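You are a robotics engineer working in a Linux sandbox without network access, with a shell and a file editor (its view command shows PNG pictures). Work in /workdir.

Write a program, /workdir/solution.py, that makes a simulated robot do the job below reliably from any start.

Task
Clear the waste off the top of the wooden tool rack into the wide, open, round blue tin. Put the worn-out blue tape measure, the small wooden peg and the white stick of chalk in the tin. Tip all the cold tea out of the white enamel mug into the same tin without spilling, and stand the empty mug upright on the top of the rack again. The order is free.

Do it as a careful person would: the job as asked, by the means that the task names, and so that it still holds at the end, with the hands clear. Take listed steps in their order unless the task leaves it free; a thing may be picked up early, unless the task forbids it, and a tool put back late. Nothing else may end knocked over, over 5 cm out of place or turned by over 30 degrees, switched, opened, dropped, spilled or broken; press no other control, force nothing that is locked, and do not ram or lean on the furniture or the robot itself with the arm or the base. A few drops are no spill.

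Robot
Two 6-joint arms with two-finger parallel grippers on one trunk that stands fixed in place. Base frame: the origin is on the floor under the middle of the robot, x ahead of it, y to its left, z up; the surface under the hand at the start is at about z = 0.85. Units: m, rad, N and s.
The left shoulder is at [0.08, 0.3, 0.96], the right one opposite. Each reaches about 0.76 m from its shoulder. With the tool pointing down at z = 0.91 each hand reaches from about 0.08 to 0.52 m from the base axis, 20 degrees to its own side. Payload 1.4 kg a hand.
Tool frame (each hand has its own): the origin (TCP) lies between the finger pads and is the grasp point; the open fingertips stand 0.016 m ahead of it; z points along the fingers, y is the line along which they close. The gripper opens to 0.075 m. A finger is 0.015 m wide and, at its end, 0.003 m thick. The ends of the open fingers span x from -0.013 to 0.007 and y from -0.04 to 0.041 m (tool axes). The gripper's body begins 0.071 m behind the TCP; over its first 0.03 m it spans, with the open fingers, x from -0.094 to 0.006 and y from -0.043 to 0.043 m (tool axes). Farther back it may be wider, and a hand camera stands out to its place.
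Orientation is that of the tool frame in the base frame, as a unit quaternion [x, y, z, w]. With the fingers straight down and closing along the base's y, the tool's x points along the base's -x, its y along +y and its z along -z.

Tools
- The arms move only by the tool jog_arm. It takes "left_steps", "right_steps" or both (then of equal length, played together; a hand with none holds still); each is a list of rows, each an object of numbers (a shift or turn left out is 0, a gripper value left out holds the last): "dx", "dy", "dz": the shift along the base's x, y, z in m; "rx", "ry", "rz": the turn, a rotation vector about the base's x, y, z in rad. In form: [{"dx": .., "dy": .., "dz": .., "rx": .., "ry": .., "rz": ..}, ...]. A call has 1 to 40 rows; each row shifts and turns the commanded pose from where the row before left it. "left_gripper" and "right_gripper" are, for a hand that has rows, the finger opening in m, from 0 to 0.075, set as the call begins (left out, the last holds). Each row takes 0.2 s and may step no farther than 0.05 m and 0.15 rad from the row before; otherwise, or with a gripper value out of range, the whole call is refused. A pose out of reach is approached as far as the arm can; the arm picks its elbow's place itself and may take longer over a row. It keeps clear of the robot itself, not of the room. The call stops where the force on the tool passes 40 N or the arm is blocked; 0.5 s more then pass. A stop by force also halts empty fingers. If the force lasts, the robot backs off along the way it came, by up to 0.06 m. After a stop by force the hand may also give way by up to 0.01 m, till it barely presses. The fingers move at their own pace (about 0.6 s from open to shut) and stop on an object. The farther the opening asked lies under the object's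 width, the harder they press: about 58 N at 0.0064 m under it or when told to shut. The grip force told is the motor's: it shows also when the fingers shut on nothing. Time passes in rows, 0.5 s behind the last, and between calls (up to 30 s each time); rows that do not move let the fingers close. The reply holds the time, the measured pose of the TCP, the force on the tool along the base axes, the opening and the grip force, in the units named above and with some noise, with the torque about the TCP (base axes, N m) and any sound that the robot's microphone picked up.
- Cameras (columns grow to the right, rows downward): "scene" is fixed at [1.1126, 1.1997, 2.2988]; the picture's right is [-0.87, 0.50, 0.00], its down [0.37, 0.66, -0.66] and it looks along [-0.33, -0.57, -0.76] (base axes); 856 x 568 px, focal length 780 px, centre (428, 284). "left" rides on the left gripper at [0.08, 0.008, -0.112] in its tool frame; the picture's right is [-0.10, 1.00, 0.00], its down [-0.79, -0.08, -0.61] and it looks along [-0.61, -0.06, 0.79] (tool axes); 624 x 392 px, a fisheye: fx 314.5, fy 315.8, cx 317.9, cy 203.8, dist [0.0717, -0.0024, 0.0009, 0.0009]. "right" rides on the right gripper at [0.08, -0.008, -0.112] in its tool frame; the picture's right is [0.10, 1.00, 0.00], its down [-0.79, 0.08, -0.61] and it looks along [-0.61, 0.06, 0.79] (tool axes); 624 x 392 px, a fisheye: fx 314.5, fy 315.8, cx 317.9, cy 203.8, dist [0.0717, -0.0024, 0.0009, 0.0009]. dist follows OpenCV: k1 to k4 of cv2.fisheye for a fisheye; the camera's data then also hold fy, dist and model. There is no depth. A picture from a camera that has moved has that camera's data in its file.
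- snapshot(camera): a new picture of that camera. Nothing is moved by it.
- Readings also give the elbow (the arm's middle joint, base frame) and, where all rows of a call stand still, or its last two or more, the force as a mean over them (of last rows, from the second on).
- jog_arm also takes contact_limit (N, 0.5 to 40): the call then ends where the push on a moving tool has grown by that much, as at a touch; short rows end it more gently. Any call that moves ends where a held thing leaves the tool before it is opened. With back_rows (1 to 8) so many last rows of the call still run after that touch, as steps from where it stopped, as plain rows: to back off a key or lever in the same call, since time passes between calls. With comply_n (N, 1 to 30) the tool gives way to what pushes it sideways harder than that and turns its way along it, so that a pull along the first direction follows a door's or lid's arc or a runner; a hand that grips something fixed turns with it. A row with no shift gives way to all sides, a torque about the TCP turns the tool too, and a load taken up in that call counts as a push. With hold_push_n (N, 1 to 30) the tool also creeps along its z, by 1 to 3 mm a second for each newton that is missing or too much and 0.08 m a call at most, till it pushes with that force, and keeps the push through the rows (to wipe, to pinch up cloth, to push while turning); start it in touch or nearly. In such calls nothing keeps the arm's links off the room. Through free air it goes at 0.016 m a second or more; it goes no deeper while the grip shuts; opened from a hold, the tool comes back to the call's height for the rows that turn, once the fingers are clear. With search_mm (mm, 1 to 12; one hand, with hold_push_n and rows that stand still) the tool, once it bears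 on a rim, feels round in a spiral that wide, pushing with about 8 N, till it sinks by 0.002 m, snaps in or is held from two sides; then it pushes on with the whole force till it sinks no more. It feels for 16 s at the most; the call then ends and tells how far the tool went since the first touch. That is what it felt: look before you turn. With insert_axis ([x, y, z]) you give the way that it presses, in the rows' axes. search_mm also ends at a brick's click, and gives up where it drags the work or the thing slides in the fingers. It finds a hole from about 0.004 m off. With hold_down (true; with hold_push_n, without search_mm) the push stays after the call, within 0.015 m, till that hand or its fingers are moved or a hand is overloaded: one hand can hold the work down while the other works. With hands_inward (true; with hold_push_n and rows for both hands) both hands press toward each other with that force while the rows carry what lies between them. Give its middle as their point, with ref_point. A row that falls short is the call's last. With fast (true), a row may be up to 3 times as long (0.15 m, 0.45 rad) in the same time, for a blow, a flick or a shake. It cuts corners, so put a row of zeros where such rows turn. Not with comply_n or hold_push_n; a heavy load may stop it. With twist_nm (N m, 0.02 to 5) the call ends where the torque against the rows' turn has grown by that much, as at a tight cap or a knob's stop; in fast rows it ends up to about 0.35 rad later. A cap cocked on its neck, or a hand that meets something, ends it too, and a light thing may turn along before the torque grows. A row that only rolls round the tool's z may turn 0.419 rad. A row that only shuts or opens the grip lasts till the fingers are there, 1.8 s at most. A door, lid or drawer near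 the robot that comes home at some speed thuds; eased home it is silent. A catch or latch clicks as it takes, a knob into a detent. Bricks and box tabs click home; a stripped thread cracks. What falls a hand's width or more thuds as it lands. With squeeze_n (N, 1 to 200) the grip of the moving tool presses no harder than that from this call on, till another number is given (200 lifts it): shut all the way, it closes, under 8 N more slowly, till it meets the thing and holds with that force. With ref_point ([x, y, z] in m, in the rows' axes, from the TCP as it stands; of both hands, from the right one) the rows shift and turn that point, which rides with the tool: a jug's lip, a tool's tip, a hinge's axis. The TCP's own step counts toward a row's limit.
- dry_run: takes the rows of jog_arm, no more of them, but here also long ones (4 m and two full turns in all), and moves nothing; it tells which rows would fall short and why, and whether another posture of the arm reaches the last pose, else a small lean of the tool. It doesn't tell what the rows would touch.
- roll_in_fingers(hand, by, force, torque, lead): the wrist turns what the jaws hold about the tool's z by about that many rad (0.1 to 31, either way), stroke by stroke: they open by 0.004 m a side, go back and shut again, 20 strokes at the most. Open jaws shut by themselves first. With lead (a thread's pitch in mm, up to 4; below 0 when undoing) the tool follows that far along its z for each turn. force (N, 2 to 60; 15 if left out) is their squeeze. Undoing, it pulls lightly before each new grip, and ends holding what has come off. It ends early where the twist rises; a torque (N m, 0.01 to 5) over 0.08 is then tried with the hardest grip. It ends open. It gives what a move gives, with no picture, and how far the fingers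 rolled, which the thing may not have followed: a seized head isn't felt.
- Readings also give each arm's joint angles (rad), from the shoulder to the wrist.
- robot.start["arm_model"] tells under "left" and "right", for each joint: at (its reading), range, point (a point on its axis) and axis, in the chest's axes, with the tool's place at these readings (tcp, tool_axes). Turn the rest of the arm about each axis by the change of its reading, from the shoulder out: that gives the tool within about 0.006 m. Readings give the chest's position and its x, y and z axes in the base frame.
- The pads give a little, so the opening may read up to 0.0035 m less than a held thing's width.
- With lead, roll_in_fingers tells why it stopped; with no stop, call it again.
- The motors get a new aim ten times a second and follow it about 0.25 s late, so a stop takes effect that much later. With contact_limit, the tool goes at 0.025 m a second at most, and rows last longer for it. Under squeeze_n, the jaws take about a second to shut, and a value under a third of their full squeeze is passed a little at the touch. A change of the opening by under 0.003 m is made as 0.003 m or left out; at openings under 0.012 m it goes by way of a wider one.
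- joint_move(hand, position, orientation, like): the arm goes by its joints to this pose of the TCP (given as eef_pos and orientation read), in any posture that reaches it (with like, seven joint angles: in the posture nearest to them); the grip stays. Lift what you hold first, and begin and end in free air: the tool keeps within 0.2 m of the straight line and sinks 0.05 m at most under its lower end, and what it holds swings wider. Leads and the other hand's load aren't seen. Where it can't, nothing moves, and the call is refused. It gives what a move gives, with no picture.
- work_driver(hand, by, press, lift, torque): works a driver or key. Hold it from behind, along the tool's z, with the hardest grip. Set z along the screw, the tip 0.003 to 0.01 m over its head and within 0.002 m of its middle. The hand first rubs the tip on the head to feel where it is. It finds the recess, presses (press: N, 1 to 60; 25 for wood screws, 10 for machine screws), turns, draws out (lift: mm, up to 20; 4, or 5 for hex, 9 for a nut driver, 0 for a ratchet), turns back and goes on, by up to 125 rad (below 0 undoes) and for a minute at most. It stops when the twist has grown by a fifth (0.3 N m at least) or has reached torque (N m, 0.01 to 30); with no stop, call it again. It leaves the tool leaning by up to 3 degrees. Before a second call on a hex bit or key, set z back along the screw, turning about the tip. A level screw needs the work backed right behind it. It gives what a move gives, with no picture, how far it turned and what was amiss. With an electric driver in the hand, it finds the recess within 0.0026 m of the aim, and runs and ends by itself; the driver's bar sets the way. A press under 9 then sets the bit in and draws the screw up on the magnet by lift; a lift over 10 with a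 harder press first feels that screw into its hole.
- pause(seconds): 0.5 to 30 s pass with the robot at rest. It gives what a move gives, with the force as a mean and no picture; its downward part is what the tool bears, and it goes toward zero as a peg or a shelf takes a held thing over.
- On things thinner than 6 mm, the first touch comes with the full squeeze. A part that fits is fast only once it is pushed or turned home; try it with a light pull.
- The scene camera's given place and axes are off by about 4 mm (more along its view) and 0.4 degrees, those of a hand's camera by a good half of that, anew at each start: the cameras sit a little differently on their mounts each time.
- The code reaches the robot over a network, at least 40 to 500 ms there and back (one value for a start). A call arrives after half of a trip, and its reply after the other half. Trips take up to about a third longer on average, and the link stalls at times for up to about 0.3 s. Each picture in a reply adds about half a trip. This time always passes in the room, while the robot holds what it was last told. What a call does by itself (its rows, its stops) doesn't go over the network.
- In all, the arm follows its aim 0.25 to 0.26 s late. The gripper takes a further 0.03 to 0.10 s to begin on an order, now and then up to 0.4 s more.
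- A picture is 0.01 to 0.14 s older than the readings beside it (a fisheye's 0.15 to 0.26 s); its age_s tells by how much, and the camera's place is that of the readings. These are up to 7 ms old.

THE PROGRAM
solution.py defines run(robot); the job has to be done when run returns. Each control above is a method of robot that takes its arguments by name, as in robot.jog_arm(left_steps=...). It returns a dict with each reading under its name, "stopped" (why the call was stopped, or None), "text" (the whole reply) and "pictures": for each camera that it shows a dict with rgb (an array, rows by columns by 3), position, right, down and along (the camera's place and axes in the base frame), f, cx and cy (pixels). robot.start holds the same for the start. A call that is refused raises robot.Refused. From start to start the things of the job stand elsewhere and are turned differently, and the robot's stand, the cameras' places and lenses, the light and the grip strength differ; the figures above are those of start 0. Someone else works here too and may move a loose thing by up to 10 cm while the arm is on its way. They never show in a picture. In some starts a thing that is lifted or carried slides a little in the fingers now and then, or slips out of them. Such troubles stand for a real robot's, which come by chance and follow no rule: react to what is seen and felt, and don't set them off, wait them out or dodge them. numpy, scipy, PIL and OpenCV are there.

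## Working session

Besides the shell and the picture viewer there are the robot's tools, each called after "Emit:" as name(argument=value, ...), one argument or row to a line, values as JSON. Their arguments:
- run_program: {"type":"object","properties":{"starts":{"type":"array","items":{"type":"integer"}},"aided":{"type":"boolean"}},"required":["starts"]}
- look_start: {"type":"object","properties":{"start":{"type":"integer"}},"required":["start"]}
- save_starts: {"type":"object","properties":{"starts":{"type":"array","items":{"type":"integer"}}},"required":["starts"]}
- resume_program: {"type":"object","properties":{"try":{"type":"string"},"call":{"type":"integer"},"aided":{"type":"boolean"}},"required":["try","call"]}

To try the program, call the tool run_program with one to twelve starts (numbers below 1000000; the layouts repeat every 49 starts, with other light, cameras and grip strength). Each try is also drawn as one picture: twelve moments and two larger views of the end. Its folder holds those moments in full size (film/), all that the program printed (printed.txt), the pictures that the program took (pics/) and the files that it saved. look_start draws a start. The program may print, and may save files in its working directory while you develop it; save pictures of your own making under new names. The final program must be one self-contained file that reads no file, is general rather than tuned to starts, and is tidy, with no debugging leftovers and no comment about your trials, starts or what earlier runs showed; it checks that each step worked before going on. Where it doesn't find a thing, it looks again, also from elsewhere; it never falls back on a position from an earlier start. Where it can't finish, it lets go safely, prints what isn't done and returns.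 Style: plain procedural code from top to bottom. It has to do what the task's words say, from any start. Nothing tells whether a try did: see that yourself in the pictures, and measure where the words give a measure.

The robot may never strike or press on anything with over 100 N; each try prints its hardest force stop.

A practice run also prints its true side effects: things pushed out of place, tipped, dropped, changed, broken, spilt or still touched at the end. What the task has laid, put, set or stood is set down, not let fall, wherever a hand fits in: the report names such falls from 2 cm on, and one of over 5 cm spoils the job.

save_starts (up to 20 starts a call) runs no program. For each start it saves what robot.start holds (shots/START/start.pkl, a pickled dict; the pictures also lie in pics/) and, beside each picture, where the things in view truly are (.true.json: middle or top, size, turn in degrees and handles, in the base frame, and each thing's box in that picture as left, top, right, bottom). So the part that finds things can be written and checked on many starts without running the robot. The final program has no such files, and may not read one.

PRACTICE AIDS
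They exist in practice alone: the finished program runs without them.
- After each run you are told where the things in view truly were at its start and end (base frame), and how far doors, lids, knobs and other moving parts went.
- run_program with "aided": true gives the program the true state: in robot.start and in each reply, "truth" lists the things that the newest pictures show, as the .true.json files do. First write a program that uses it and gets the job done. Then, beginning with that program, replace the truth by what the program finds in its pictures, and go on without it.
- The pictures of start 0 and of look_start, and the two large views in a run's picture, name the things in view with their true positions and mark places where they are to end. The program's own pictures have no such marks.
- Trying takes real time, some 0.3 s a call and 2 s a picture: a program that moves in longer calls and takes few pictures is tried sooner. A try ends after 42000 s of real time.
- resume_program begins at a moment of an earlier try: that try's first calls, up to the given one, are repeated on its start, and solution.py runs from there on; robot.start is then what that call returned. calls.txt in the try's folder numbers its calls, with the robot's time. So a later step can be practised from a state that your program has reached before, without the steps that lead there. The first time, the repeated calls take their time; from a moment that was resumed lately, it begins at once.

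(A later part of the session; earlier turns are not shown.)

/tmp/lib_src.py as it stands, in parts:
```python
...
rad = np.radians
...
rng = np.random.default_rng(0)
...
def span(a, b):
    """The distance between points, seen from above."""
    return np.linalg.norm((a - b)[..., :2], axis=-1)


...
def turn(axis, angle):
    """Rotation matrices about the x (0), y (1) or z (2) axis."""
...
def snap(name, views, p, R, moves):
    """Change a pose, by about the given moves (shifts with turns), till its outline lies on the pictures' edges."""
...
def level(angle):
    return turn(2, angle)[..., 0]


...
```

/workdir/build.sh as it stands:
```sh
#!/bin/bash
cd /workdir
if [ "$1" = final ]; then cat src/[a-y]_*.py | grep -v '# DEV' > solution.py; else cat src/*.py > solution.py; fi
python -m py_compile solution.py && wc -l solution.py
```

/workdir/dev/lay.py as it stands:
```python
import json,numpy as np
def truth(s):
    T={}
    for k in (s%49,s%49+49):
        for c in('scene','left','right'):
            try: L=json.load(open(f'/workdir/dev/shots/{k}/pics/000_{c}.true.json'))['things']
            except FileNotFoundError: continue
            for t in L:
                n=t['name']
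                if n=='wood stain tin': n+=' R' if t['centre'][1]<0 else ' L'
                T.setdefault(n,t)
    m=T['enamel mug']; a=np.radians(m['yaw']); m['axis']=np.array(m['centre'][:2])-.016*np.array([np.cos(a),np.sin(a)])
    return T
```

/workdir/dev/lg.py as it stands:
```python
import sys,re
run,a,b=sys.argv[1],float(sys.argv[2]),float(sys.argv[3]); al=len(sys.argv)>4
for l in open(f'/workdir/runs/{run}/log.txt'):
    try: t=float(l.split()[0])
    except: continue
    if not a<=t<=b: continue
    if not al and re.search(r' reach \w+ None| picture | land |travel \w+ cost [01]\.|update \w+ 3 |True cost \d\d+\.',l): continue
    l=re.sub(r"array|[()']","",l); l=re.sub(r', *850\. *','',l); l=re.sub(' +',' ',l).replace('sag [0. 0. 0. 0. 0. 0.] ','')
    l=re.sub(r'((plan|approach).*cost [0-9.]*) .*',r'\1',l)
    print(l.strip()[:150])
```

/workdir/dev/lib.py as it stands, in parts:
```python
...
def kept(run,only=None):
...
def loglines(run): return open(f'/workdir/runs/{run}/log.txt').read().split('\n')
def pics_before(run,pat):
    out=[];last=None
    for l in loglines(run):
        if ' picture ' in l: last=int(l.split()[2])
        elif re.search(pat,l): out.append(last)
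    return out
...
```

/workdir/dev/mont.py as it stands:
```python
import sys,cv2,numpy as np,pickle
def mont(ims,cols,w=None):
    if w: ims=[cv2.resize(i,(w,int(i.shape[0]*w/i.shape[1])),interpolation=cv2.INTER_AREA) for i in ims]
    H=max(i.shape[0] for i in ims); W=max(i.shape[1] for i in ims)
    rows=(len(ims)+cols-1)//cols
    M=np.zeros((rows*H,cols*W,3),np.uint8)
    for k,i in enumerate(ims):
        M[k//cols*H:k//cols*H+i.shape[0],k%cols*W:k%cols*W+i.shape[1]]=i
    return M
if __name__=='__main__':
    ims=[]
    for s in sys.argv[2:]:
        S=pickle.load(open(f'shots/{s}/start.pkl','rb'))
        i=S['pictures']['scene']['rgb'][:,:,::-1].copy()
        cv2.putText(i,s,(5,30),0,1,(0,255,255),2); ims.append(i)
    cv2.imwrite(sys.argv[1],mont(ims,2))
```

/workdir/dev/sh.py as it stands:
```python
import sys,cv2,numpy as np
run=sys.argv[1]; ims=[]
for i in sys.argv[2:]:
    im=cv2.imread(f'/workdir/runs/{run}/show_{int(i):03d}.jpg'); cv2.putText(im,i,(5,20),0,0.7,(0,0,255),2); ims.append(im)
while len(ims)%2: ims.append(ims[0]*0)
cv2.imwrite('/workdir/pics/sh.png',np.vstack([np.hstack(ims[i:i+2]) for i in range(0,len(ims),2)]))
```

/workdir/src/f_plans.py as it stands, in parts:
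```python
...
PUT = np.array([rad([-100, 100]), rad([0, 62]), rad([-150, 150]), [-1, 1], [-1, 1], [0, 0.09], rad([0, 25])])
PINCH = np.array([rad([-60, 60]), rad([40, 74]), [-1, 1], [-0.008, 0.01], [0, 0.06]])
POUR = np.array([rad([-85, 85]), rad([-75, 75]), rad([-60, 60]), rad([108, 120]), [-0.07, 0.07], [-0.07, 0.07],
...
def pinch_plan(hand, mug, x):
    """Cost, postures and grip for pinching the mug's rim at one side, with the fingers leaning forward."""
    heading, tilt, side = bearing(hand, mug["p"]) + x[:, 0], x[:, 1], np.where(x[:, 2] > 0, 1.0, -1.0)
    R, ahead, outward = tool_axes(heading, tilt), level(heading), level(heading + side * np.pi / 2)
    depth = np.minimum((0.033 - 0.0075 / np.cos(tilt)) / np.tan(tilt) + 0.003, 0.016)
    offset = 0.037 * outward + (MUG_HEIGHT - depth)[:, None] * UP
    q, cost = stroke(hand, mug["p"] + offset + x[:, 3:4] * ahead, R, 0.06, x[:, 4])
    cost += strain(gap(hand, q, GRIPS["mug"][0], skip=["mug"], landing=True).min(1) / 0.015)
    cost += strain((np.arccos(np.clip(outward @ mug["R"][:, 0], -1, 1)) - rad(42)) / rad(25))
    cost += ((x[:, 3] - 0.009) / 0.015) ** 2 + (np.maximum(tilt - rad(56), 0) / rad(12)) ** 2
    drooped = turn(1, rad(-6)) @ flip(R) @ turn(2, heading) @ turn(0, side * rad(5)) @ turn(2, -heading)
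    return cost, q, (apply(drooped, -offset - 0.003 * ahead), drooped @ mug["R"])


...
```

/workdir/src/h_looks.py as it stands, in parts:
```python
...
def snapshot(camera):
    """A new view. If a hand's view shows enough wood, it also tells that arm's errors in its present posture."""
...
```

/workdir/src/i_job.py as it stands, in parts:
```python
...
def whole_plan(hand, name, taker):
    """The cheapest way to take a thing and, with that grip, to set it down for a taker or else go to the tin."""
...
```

View /workdir/runs/019_start163/film.png

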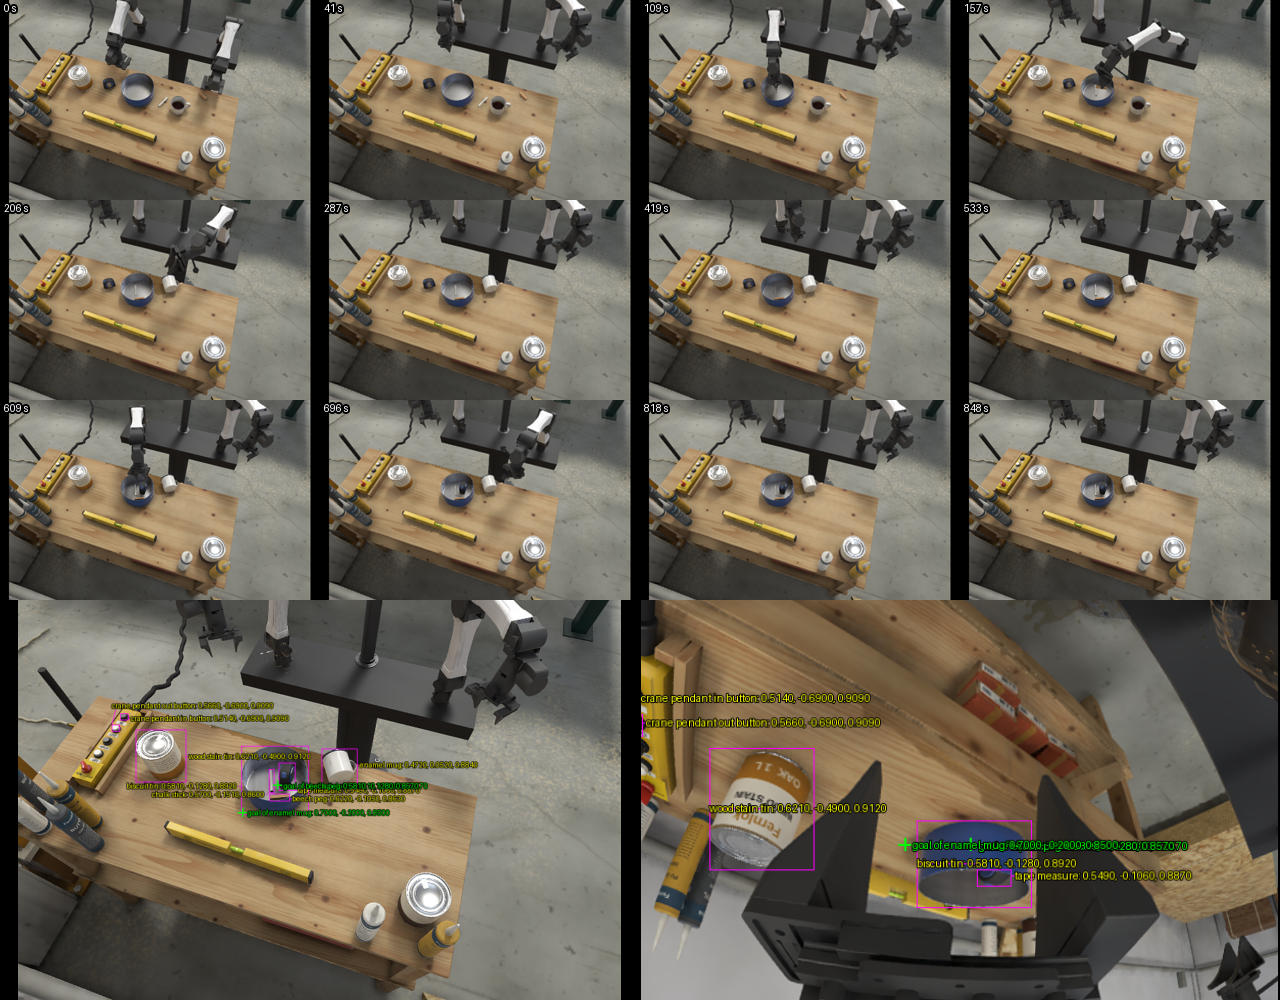

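```bash
cd /workdir && python dev/sh.py 019_start163 29 30 31 32; cat dev/resume_tail.py; sed -n '/^def lift/,/^def pick_up/p' src/i_job.py | head -5; python dev/lg.py 012_start107 280 345 a | grep -vE "picture|local" | cut -c1-140 | head -20
```

```text
class Proxy:
    def __init__(self, robot):
        self.robot = robot
        pics = {c: robot.snapshot(camera=c)["pictures"][c] for c in ("left", "right", "scene")}
        self.start = dict(robot.start, pictures=pics)
    def __getattr__(self, k):
        return getattr(self.robot, k)
_run, _survey = run, survey
def survey():
    first = "reference" not in now
    ok = _survey()
    if first and ok:
        for n in PRE_DONE:
            now["done"].add(n)
            if n != "mug": now["things"][n] = dict(name=n, p=now["things"]["tin"]["p"] + [-0.026, -0.027, 0], R=np.eye(3))
    return ok
def run(robot):
    global JOBS
    JOBS = {k: v for k, v in JOBS.items() if k not in PRE_DONE}
    _run(Proxy(robot))
def lift(hand, name, up):
    """Grasp a thing and lift it. True if it is held; else the hand is left empty above it."""
    shape = now["things"][name]["name"]
    if grasp(hand, shape):
        now["sag"][hand] = MUG_SAG * {"mug": 1.0, "tape": 0.5}.get(name, 0.0)
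280 reach left None miss [-0.1 -0.9 2.4] sag [-3.4 8.7 8.8 -8.8 4.5 -4.4] w 0.0450
283 grasp left mug w 0.0090 55.7 None
286 reach left held up miss [-16.4 -3.5 -47. ] w 0.0090
288 reach left None miss [-4.8 -0.6 -3. ] w 0.0090
290 land left miss [ 2.7 -1.4 10.3] depth 0.0030 [3.0, -0.5, 2.3]
290 land left miss [ 6.5 -1.9 10.2] depth 0.0090 [8.1, 0.7, 4.0]
295 reach left None miss [ 0.8 -0.3 -8.8] w 0.0450
295 ===== mug False 295.0
295 travel left cost 1.4
300 reach left None miss [2.8 2.5 0.7] w 0.0750
341 calibrated left 0.64 [-0.2 -0.5 -0.8 -0. 1.3 -1.5] [-3.5 -1.4 0.9]
341 calibrated right 0.77 [ 0. -0.2 -0.4 0.1 -0.7 1.4] [-6.9 -0.7 -0.2]
341 update tin 11 tin, [ 644.8, -133.1], yaw 0 score 0.81/0.11 sight 3.73
341 update mug 11 mug, [731.8, 266.7], yaw -164 score 0.74/0.12 sight 2.90
341 update tape 11 tape, [ 496.9, -246.3], yaw 99 score 0.59/0.32 sight 4.71
341 plan left mug None cost 5.7
341 plan left mug right cost 0.6
341 travel left cost 1.4
```

View /workdir/pics/sh.png

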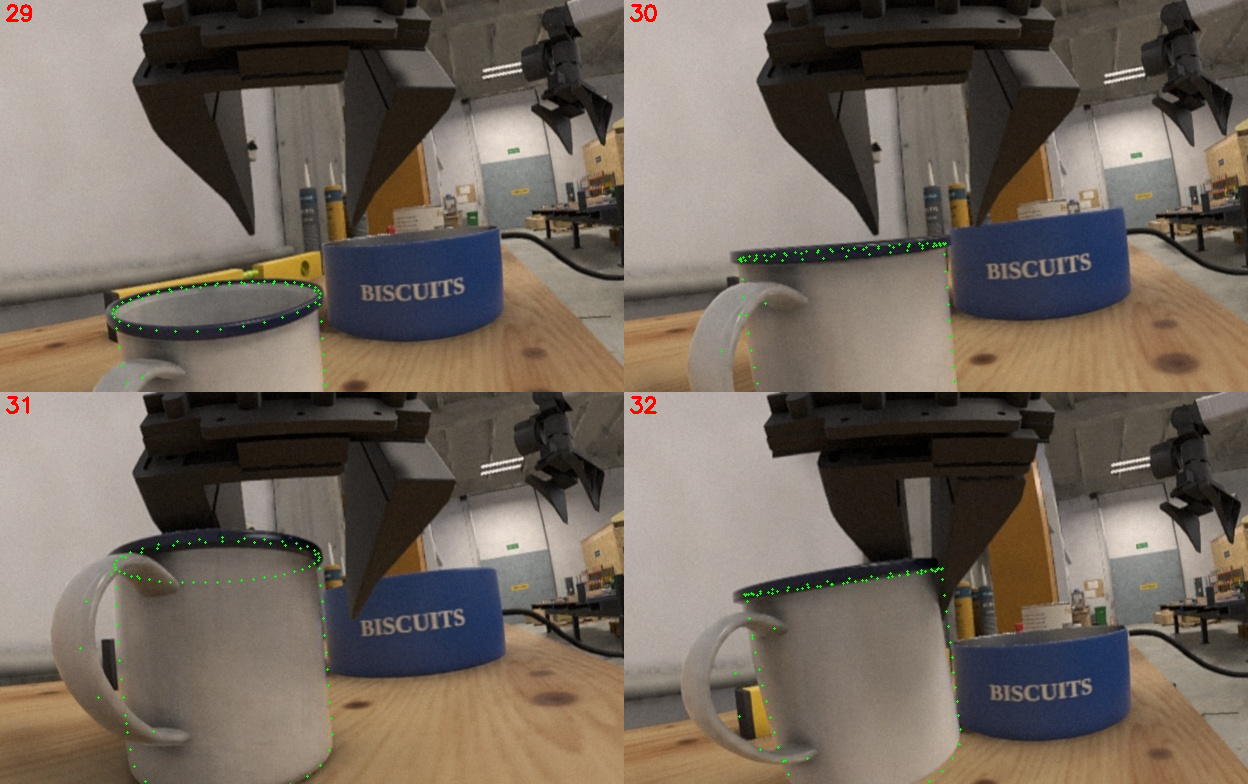

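```bash
cd /workdir && cat > solution.py <<'E'
import cv2, numpy as np
def run(robot):
    ims = []
    for k in range(12):
        r = robot.jog_arm(left_steps=[dict(dx=-0.002, dy=-0.004, dz=0.004)] * 2)
        print(k, r["time_s"], r["left_eef_pos"], r["left_width"], r["left_gripper_force"], r["left_force"], r["stopped"], r["text"].split("\n")[-1][:100])
        im = robot.snapshot(camera="left")["pictures"]["left"]["rgb"][::-1, ::-1, ::-1]
        ims.append(cv2.resize(im, None, fx=0.5, fy=0.5))
        if r["left_width"] < 0.002: break
    while len(ims) % 4: ims.append(ims[0] * 0)
    cv2.imwrite("steps.png", np.vstack([np.hstack(ims[i:i + 4]) for i in range(0, len(ims), 4)]))
E
```

```text
(no output)
```

Emit:
resume_program(
  try="019_start163",
  call=88,
)

```text
start 163: the program ran to its end; ended at 201 s after 8 calls; force stops 0; side effects: spilled 32 ml or g; something was spilt; picture: runs/020_start163/film.png
truly, at the start (base frame, m): tape measure middle [0.586, -0.324, 0.883], turned -52.0 degrees; biscuit tin middle [0.581, -0.127, 0.892], turned -170.0 degrees; chalk stick middle [0.595, 0.038, 0.856], turned 156.0 degrees; beech peg middle [0.481, 0.264, 0.859], turned -125.0 degrees; enamel mug middle [0.607, 0.149, 0.89], turned 108.0 degrees; tool rack top top [0.7, -0.2, 0.85], turned -90.0 degrees; wood stain tin middle [0.621, -0.49, 0.912], turned -90.0 degrees; crane pendant in button middle [0.514, -0.69, 0.909], slid to -0.0 (shut 0.0, open 0.004); wood screw box middle [0.53, -0.15, 0.525], turned -91.0 degrees; crane pendant out button middle [0.566, -0.69, 0.909], slid to -0.0 (shut 0.0, open 0.004); wood stain tin middle [0.82, 0.37, 0.912], turned -60.0 degrees; crane pendant middle [0.6, -0.69, 0.875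], turned -90.0 degrees; crane pendant down button middle [0.618, -0.69, 0.909], slid to -0.0 (shut 0.0, open 0.004)
truly, at the end (base frame, m): tape measure middle [0.586, -0.324, 0.883], turned -52.0 degrees; biscuit tin middle [0.581, -0.127, 0.892], turned -170.0 degrees; chalk stick middle [0.57, -0.151, 0.86], turned -156.0 degrees; beech peg middle [0.622, -0.104, 0.863], turned 113.0 degrees; enamel mug middle [0.592, 0.073, 0.899], turned 79.0 degrees; tool rack top top [0.7, -0.2, 0.85], turned -90.0 degrees; spirit level middle [0.83, -0.15, 0.876], turned 88.0 degrees; wood stain tin middle [0.621, -0.49, 0.912], turned -90.0 degrees; wood stain tin middle [0.82, 0.37, 0.912], turned -60.0 degrees; sealant cartridge middle [0.93, 0.25, 0.992], turned -125.0 degrees; crane pendant in button middle [0.514, -0.69, 0.909], slid to -0.0 (shut 0.0, open 0.004); crane pendant out button middle [0.566, -0.69, 0.909], slid to -0.0 (shut 0.0, open 0.004)
truly, parts that move: crane pendant in button slides from 0 (shut) to 4 (open) mm: -0 at the start, -0 to -0 on the way, -0 at the end; crane pendant out button slides from 0 (shut) to 4 (open) mm: -0 at the start, -0 to -0 on the way, -0 at the end; crane pendant down button slides from 0 (shut) to 4 (open) mm: -0 at the start, -0 to -0 on the way, -0 at the end
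0 197.4 [0.5805, 0.1036, 0.9848] 0.0084 53.1 [5.2, 0.0, -3.4] None chest axes: [[1.0, 0.0, -0.0001], [0.0, 1.0, 0.0], [0.0001, 0.0, 1.0]]
1 198.5 [0.5767, 0.0959, 0.99] 0.0084 53.3 [-1.9, 1.3, -6.2] None chest axes: [[1.0, 0.0, 0.0], [0.0, 1.0, 0.0], [0.0, 0.0, 1.0]]
2 199.6 [0.5734, 0.0876, 0.9986] 0.0084 53.0 [-0.2, 0.5, -6.5] None chest axes: [[1.0, 0.0, -0.0001], [0.0, 1.0, 0.0], [0.0001, 0.0, 1.0]]
3 200.8 [0.575, 0.0801, 1.0221] 0.0 37.3 [1.9, 0.0, -1.9] stopped in row 2 (left hand): the held thing left the tool; the commanded pose is now the measured one stopped in row 2 (left hand): the held thing left the tool; the commanded pose is now the measured o
```

View /workdir/runs/020_start163/steps.png

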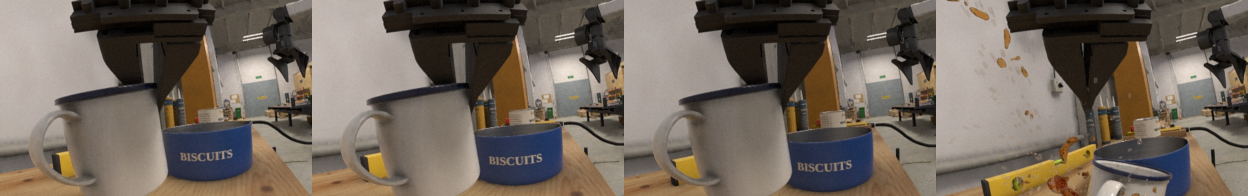

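```bash
cd /workdir && grep -B6 -h "left the tool" runs/011_start98/log.txt runs/013_start98/log.txt | grep -vE "picture|local" | cut -c1-200; grep -E "grasp" runs/011_start98/log.txt runs/013_start98/log.txt | cut -c1-100
```

```text
267 update tape 1 ('tape', array([ 488.1, -187.7,  850. ]), 'yaw 96 score 0.52/0.37 sight 0.73') 
272 reach left None miss [-0.9  0.2 -1.7] sag [-2.5 19.1 -8.4  2.9  1.9 -1.3] w 0.0718
276 grasp left tape w 0.0326 26.5 None
282 reach left None miss [ 0.4  1.2 -4.2] sag [ -1.7 -31.3 -13.6 -35.9  -4.3  -0.6] w 0.0314
282 approach left cost 0.6 [-0.047, 0.79, -0.089, -0.158, -0.231, 0.0, 0.154]
282 travel left cost 0.8
287 reach left stopped in row 12 (left hand): the held thing left the tool; the commanded pose is now the measured one miss [  0.8 -16.1  30.4] sag [ -1.7 -31.3 -13.6 -35.9  -4.3  -0.6] w 0.0000
--
379 update tape 1 ('tape', array([445. , 403.9, 850. ]), 'yaw -166 score 0.67/0.24 sight 0.85')
384 reach left None miss [-0.3  0.7  0.5] sag [-3.1  5.3  7.9 -5.7  5.5 -3.1] w 0.0718
387 grasp left tape w 0.0318 58.1 None
392 reach left None miss [-1.1 -0.  -0.8] sag [ -0.6 -25.3 -18.5 -16.5   0.3  -1.3] w 0.0318
392 approach left cost 1.4 [1.043, 0.588, -0.004, -0.9, 0.995, 0.0, 0.143]
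392 travel left cost 1.1
395 reach left stopped in row 5 (left hand): the held thing left the tool; the commanded pose is now the measured one miss [-83.6 136.9  25.3] sag [ -0.6 -25.3 -18.5 -16.5   0.3  -1.3] w 0.0000
runs/011_start98/log.txt:86 grasp left chalk w 0.0111 12.1 None
runs/011_start98/log.txt:182 grasp left mug w 0.0104 58.2 None
runs/011_start98/log.txt:276 grasp left tape w 0.0326 26.5 None
runs/011_start98/log.txt:396 grasp left peg w 0.0192 17.3 None
runs/013_start98/log.txt:89 grasp left chalk w 0.0111 17.4 None
runs/013_start98/log.txt:133 grasp left peg w 0.0192 17.6 None
runs/013_start98/log.txt:175 grasp left mug w 0.0100 58.5 None
runs/013_start98/log.txt:287 grasp right tape w 0.0318 57.8 None
runs/013_start98/log.txt:327 grasp left tape w 0.0318 58.1 None
runs/013_start98/log.txt:387 grasp left tape w 0.0318 58.1 None
```

```bash
cd /workdir && awk '$2>165 && $2<184' runs/019_start163/calls.txt; ./build.sh && cat dev/resume_tail.py >> solution.py && python - <<'E'
s=open('/workdir/solution.py').read()
s=s.replace('PINCH = np.array([rad([-60, 60]), rad([40, 74]), [-1, 1], [-0.008, 0.01], [0, 0.06]])','PINCH = np.array([rad([-60, 60]), rad([26, 32]), [-1, 1], [0.006, 0.01], [0, 0.03]])')
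s=s.replace('np.tan(tilt) + 0.003, 0.016)','np.tan(tilt) + 0.003, 0.034)')
s=s.replace('mug["p"] + offset + x[:, 3:4] * ahead, R, 0.06, x[:, 4])','mug["p"] + offset + x[:, 3:4] * ahead, R, 0.08, x[:, 4])')
s+='''
PRE_DONE=("chalk","peg","tape")
def choose_plan(name):
    return whole_plan("left", name, "right")
_deal=deal_with
class Enough(Exception): pass
def deal_with(name):
    _deal(name); raise Enough
_run2=run
def run(robot):
    try: _run2(robot)
    except Enough: pass
'''
open('/workdir/solution.py','w').write(s)
E
python -m py_compile solution.py; python dev/lg.py 012_start107 365 400 a | grep -vE "picture|local" | cut -c1-140 | head -12;  python dev/lg.py 011_start107 264 400 a | grep -vE "picture|local" | cut -c1-140 | grep -A8 "grasp left mug" | head -14
```

```text
69 165.9 s jog_arm
70 166.8 s jog_arm
71 167.6 s jog_arm
72 168.9 s jog_arm
73 171.1 s jog_arm
74 171.2 s snapshot
75 171.3 s snapshot
76 172.3 s snapshot
77 182.6 s jog_arm
78 182.7 s snapshot
1381 solution.py
366 reach left None miss [-2.3 1.1 4.2] w 0.0450
366 rim score 0.67 [-2.6 -3.5 1.7] along -2.6
369 reach left None miss [ 0.5 -0.2 2.4] sag [ -3.3 6.8 19.3 -18.6 5.8 1.2] w 0.0450
371 grasp left mug w 0.0102 55.8 None
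375 reach left held up miss [-12.5 0.2 -51.2] w 0.0099
378 reach left None miss [-1.6 -0.4 -6.6] sag [ -0.4 -2.2 -6.2 -43.6 0.6 -4.8] w 0.0099
380 land left miss [ 3.2 -0.8 7.1] depth 0.0030 [5.0, 0.4, 2.4]
381 land left miss [4.3 0.3 6.5] depth 0.0090 [-4.3, 1.4, 2.9]
385 reach left None miss [ 1.7 0.5 -9.1] w 0.0450
385 ===== mug False 385.4
385 travel left cost 1.5
390 reach left None miss [ 0.8 0.9 -0.3] w 0.0750
287 grasp left mug w 0.0099 55.9 None
293 reach left None miss [-1. 2.2 -3.5] sag [ -1.7 -37.1 -16. -49.8 4.9 -1.6] w 0.0093
293 in hand score 0.74 rim shift [-4.6 -0.1 -0.7] turn [ 0.7 -10.1 -0.7] up [-8.7 -6. 56. ]
293 approach left cost 0.1
293 travel left cost 0.9
302 reach left None miss [-0.4 -0.8 4.3] sag [ -3.3 -30.7 -4.4 -48.4 -5.5 -3.8] w 0.0093
302 update tin 3 tin, [ 644.9, -130.5], yaw 0 score 0.23/0.17 sight 1.18
302 update tape 3 tape, [ 496.2, -241.5], yaw 114 score 0.41/0.22 sight 1.43
306 reach left None miss [-0.2 -1.3 1.6] sag [ 0.8 -9.9 -4.7 -46.9 -11.9 -6. ] w 0.0093
--
353 grasp left mug w 0.0096 56.0 None
359 reach left None miss [-0.7 0.1 -0.7] sag [ -0.7 -27.9 -27.4 -43.6 6.4 1.9] w 0.0096
359 in hand score 0.91 rim shift [-0.6 -2.7 -4.8] turn [ 0. -16.5 0.3] up [-10.9 12.6 54.5]
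359 approach left cost 20.4
```

Emit:
resume_program(
  try="019_start163",
  call=76,
)

```text
start 163: the program ran to its end; ended at 275 s after 41 calls; force stops 0; side effects: spilled 28 ml or g; something was spilt; picture: runs/021_start163/film.png
truly, at the start (base frame, m): tape measure middle [0.586, -0.324, 0.883], turned -52.0 degrees; biscuit tin middle [0.581, -0.127, 0.892], turned -170.0 degrees; chalk stick middle [0.595, 0.038, 0.856], turned 156.0 degrees; beech peg middle [0.481, 0.264, 0.859], turned -125.0 degrees; enamel mug middle [0.607, 0.149, 0.89], turned 108.0 degrees; tool rack top top [0.7, -0.2, 0.85], turned -90.0 degrees; wood stain tin middle [0.621, -0.49, 0.912], turned -90.0 degrees; crane pendant in button middle [0.514, -0.69, 0.909], slid to -0.0 (shut 0.0, open 0.004); wood screw box middle [0.53, -0.15, 0.525], turned -91.0 degrees; crane pendant out button middle [0.566, -0.69, 0.909], slid to -0.0 (shut 0.0, open 0.004); wood stain tin middle [0.82, 0.37, 0.912], turned -60.0 degrees; crane pendant middle [0.6, -0.69, 0.875], turned -90.0 degrees; crane pendant down button middle [0.618, -0.69, 0.909], slid to -0.0 (shut 0.0, open 0.004)
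truly, at the end (base frame, m): tape measure middle [0.586, -0.324, 0.883], turned -52.0 degrees; biscuit tin middle [0.581, -0.127, 0.892], turned -170.0 degrees; chalk stick middle [0.57, -0.151, 0.86], turned -156.0 degrees; beech peg middle [0.622, -0.104, 0.863], turned 113.0 degrees; enamel mug middle [0.516, 0.144, 0.89], turned -178.0 degrees; tool rack top top [0.7, -0.2, 0.85], turned -90.0 degrees; wood stain tin middle [0.82, 0.37, 0.912], turned -60.0 degrees; wood stain tin middle [0.621, -0.49, 0.912], turned -90.0 degrees; crane pendant in button middle [0.514, -0.69, 0.909], slid to -0.0 (shut 0.0, open 0.004); sealant cartridge middle [0.93, 0.25, 0.992], turned -125.0 degrees; spirit level middle [0.83, -0.15, 0.876], turned 88.0 degrees; crane pendant out button middle [0.566, -0.69, 0.909], slid to -0.0 (shut 0.0, open 0.004)
truly, parts that move: crane pendant in button slides from 0 (shut) to 4 (open) mm: -0 at the start, -0 to -0 on the way, -0 at the end; crane pendant out button slides from 0 (shut) to 4 (open) mm: -0 at the start, -0 to -0 on the way, -0 at the end; crane pendant down button slides from 0 (shut) to 4 (open) mm: -0 at the start, -0 to -0 on the way, -0 at the end
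```

```bash
cd /workdir; python dev/lg.py 021_start163 220 300 a | grep -vE "picture|local" | cut -c1-170; ls runs/021_start163/show*; python dev/sh.py 021_start163 $(ls runs/021_start163/show* | sed 's/.*show_0*//; s/.jpg//' | tail -2)
```

```text
221 calibrated left 0.80 [-0.2 0. 0.1 -0.5 0.9 1.1] [-1.1 -7.2 2.5]
221 calibrated right 0.76 [ 0.1 -0.1 -0.1 2.3 -1. 3.3] [10.6 -1.3 -3.4]
221 update tin 11 tin, [ 582.4, -130.2], yaw 0 score 0.86/0.06 sight 4.39
221 update mug 11 mug, [614.4, 131.6], yaw 108 score 0.98/0.13 sight 3.57
221 update chalk 11 chalk, [904.4, 260.3], yaw 115 score 0.25/0.17 sight 1.76
221 update peg 11 peg, [436., 236.], yaw 60 score 0.26/0.22 sight 3.52
221 update tape 11 tape, [ 589.1, -327.3], yaw -51 score 0.62/0.28 sight 2.87
221 plan left mug right cost 0.9
221 travel left cost 1.2
256 reach left None miss [-5.4 2. 4.2] w 0.0451
256 rim score 0.67 [-3.5 2.2 1.9] along -4.5
260 reach left None miss [-4.3 1.5 5.1] w 0.0451
260 still mug score 1.33 sight 0.77 [ 1. -0.4 0.6]
262 reach left None miss [-1.7 0.5 -1.8] sag [ -1.4 23.4 -17.2 6.8 3.5 -2.1] w 0.0451
262 still mug score 0.69 sight 0.85 [ 4.4 -2.8 -2.4]
265 grasp left mug w 0.0106 52.8 None
271 reach left stopped in row 24 left hand: the held thing left the tool; the commanded pose is now the measured one miss [ 0.8 -1.7 -0.5] sag [ 0. -2
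275 reach left None miss [ 3.5 -3. -3.2] w 0.0447
275 cpu 34.629866456
runs/021_start163/show_011.jpg
runs/021_start163/show_012.jpg
runs/021_start163/show_013.jpg
```

View /workdir/pics/sh.png

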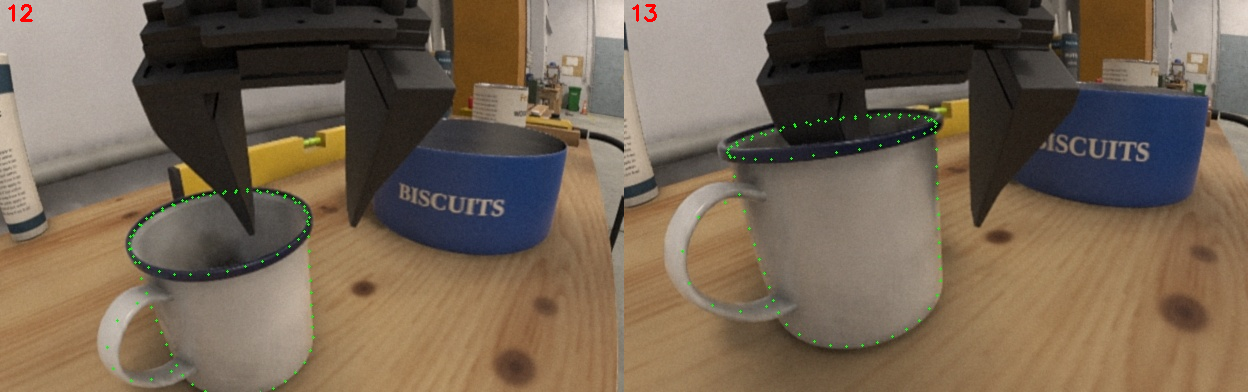

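```bash
cd /workdir && ./build.sh && cd dev && cat > t59.py <<'E'
exec(open('lib.py').read())
part=int(sys.argv[1]); res={}
for run in ['019_start%d'%s for s in (160,163,164,167,170,171)][part::2]:
    idx=pics_before(run,' still '); names=[l.split()[2] for l in loglines(run) if ' still ' in l]
    K,V=kept(run,list(range(11))+idx)
    for i,n in zip(idx,names):
        v=V[i]; v['error']=K['views'][i]['error']; t=v['things'][n]; neg=[]
        for k in range(24):
            d=rng.uniform(.03,.1)*level(rng.uniform(0,6.3))
            f=snap(t['name'],[v],t['p']+d,turn(2,rng.normal()*.3)@t['R'],np.diag([.004,.004,.002,0,0,0]))
            if span(f['p'],t['p']+d)<.015: neg.append(f['score'])
        res.setdefault(n,[]).extend(neg)
for n,a in res.items(): print(n,len(a),np.percentile(a,[50,80,90,95,99,100]).round(2).tolist())
E
(python t59.py 0 > /tmp/a.txt & python t59.py 1; wait; cat /tmp/a.txt)
```

```text
1381 solution.py
chalk 117 [0.0, 0.17, 0.29, 0.36, 0.52, 0.56]
peg 105 [0.12, 0.2, 0.25, 0.28, 0.32, 0.36]
mug 136 [0.25, 0.42, 0.56, 0.68, 0.82, 1.05]
tape 112 [0.01, 0.14, 0.19, 0.24, 0.29, 0.37]
chalk 125 [0.0, 0.12, 0.23, 0.3, 0.53, 0.57]
peg 170 [0.11, 0.19, 0.24, 0.3, 0.35, 0.41]
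mug 176 [0.22, 0.46, 0.54, 0.62, 0.95, 0.99]
tape 108 [0.05, 0.15, 0.19, 0.3, 0.35, 0.37]
```

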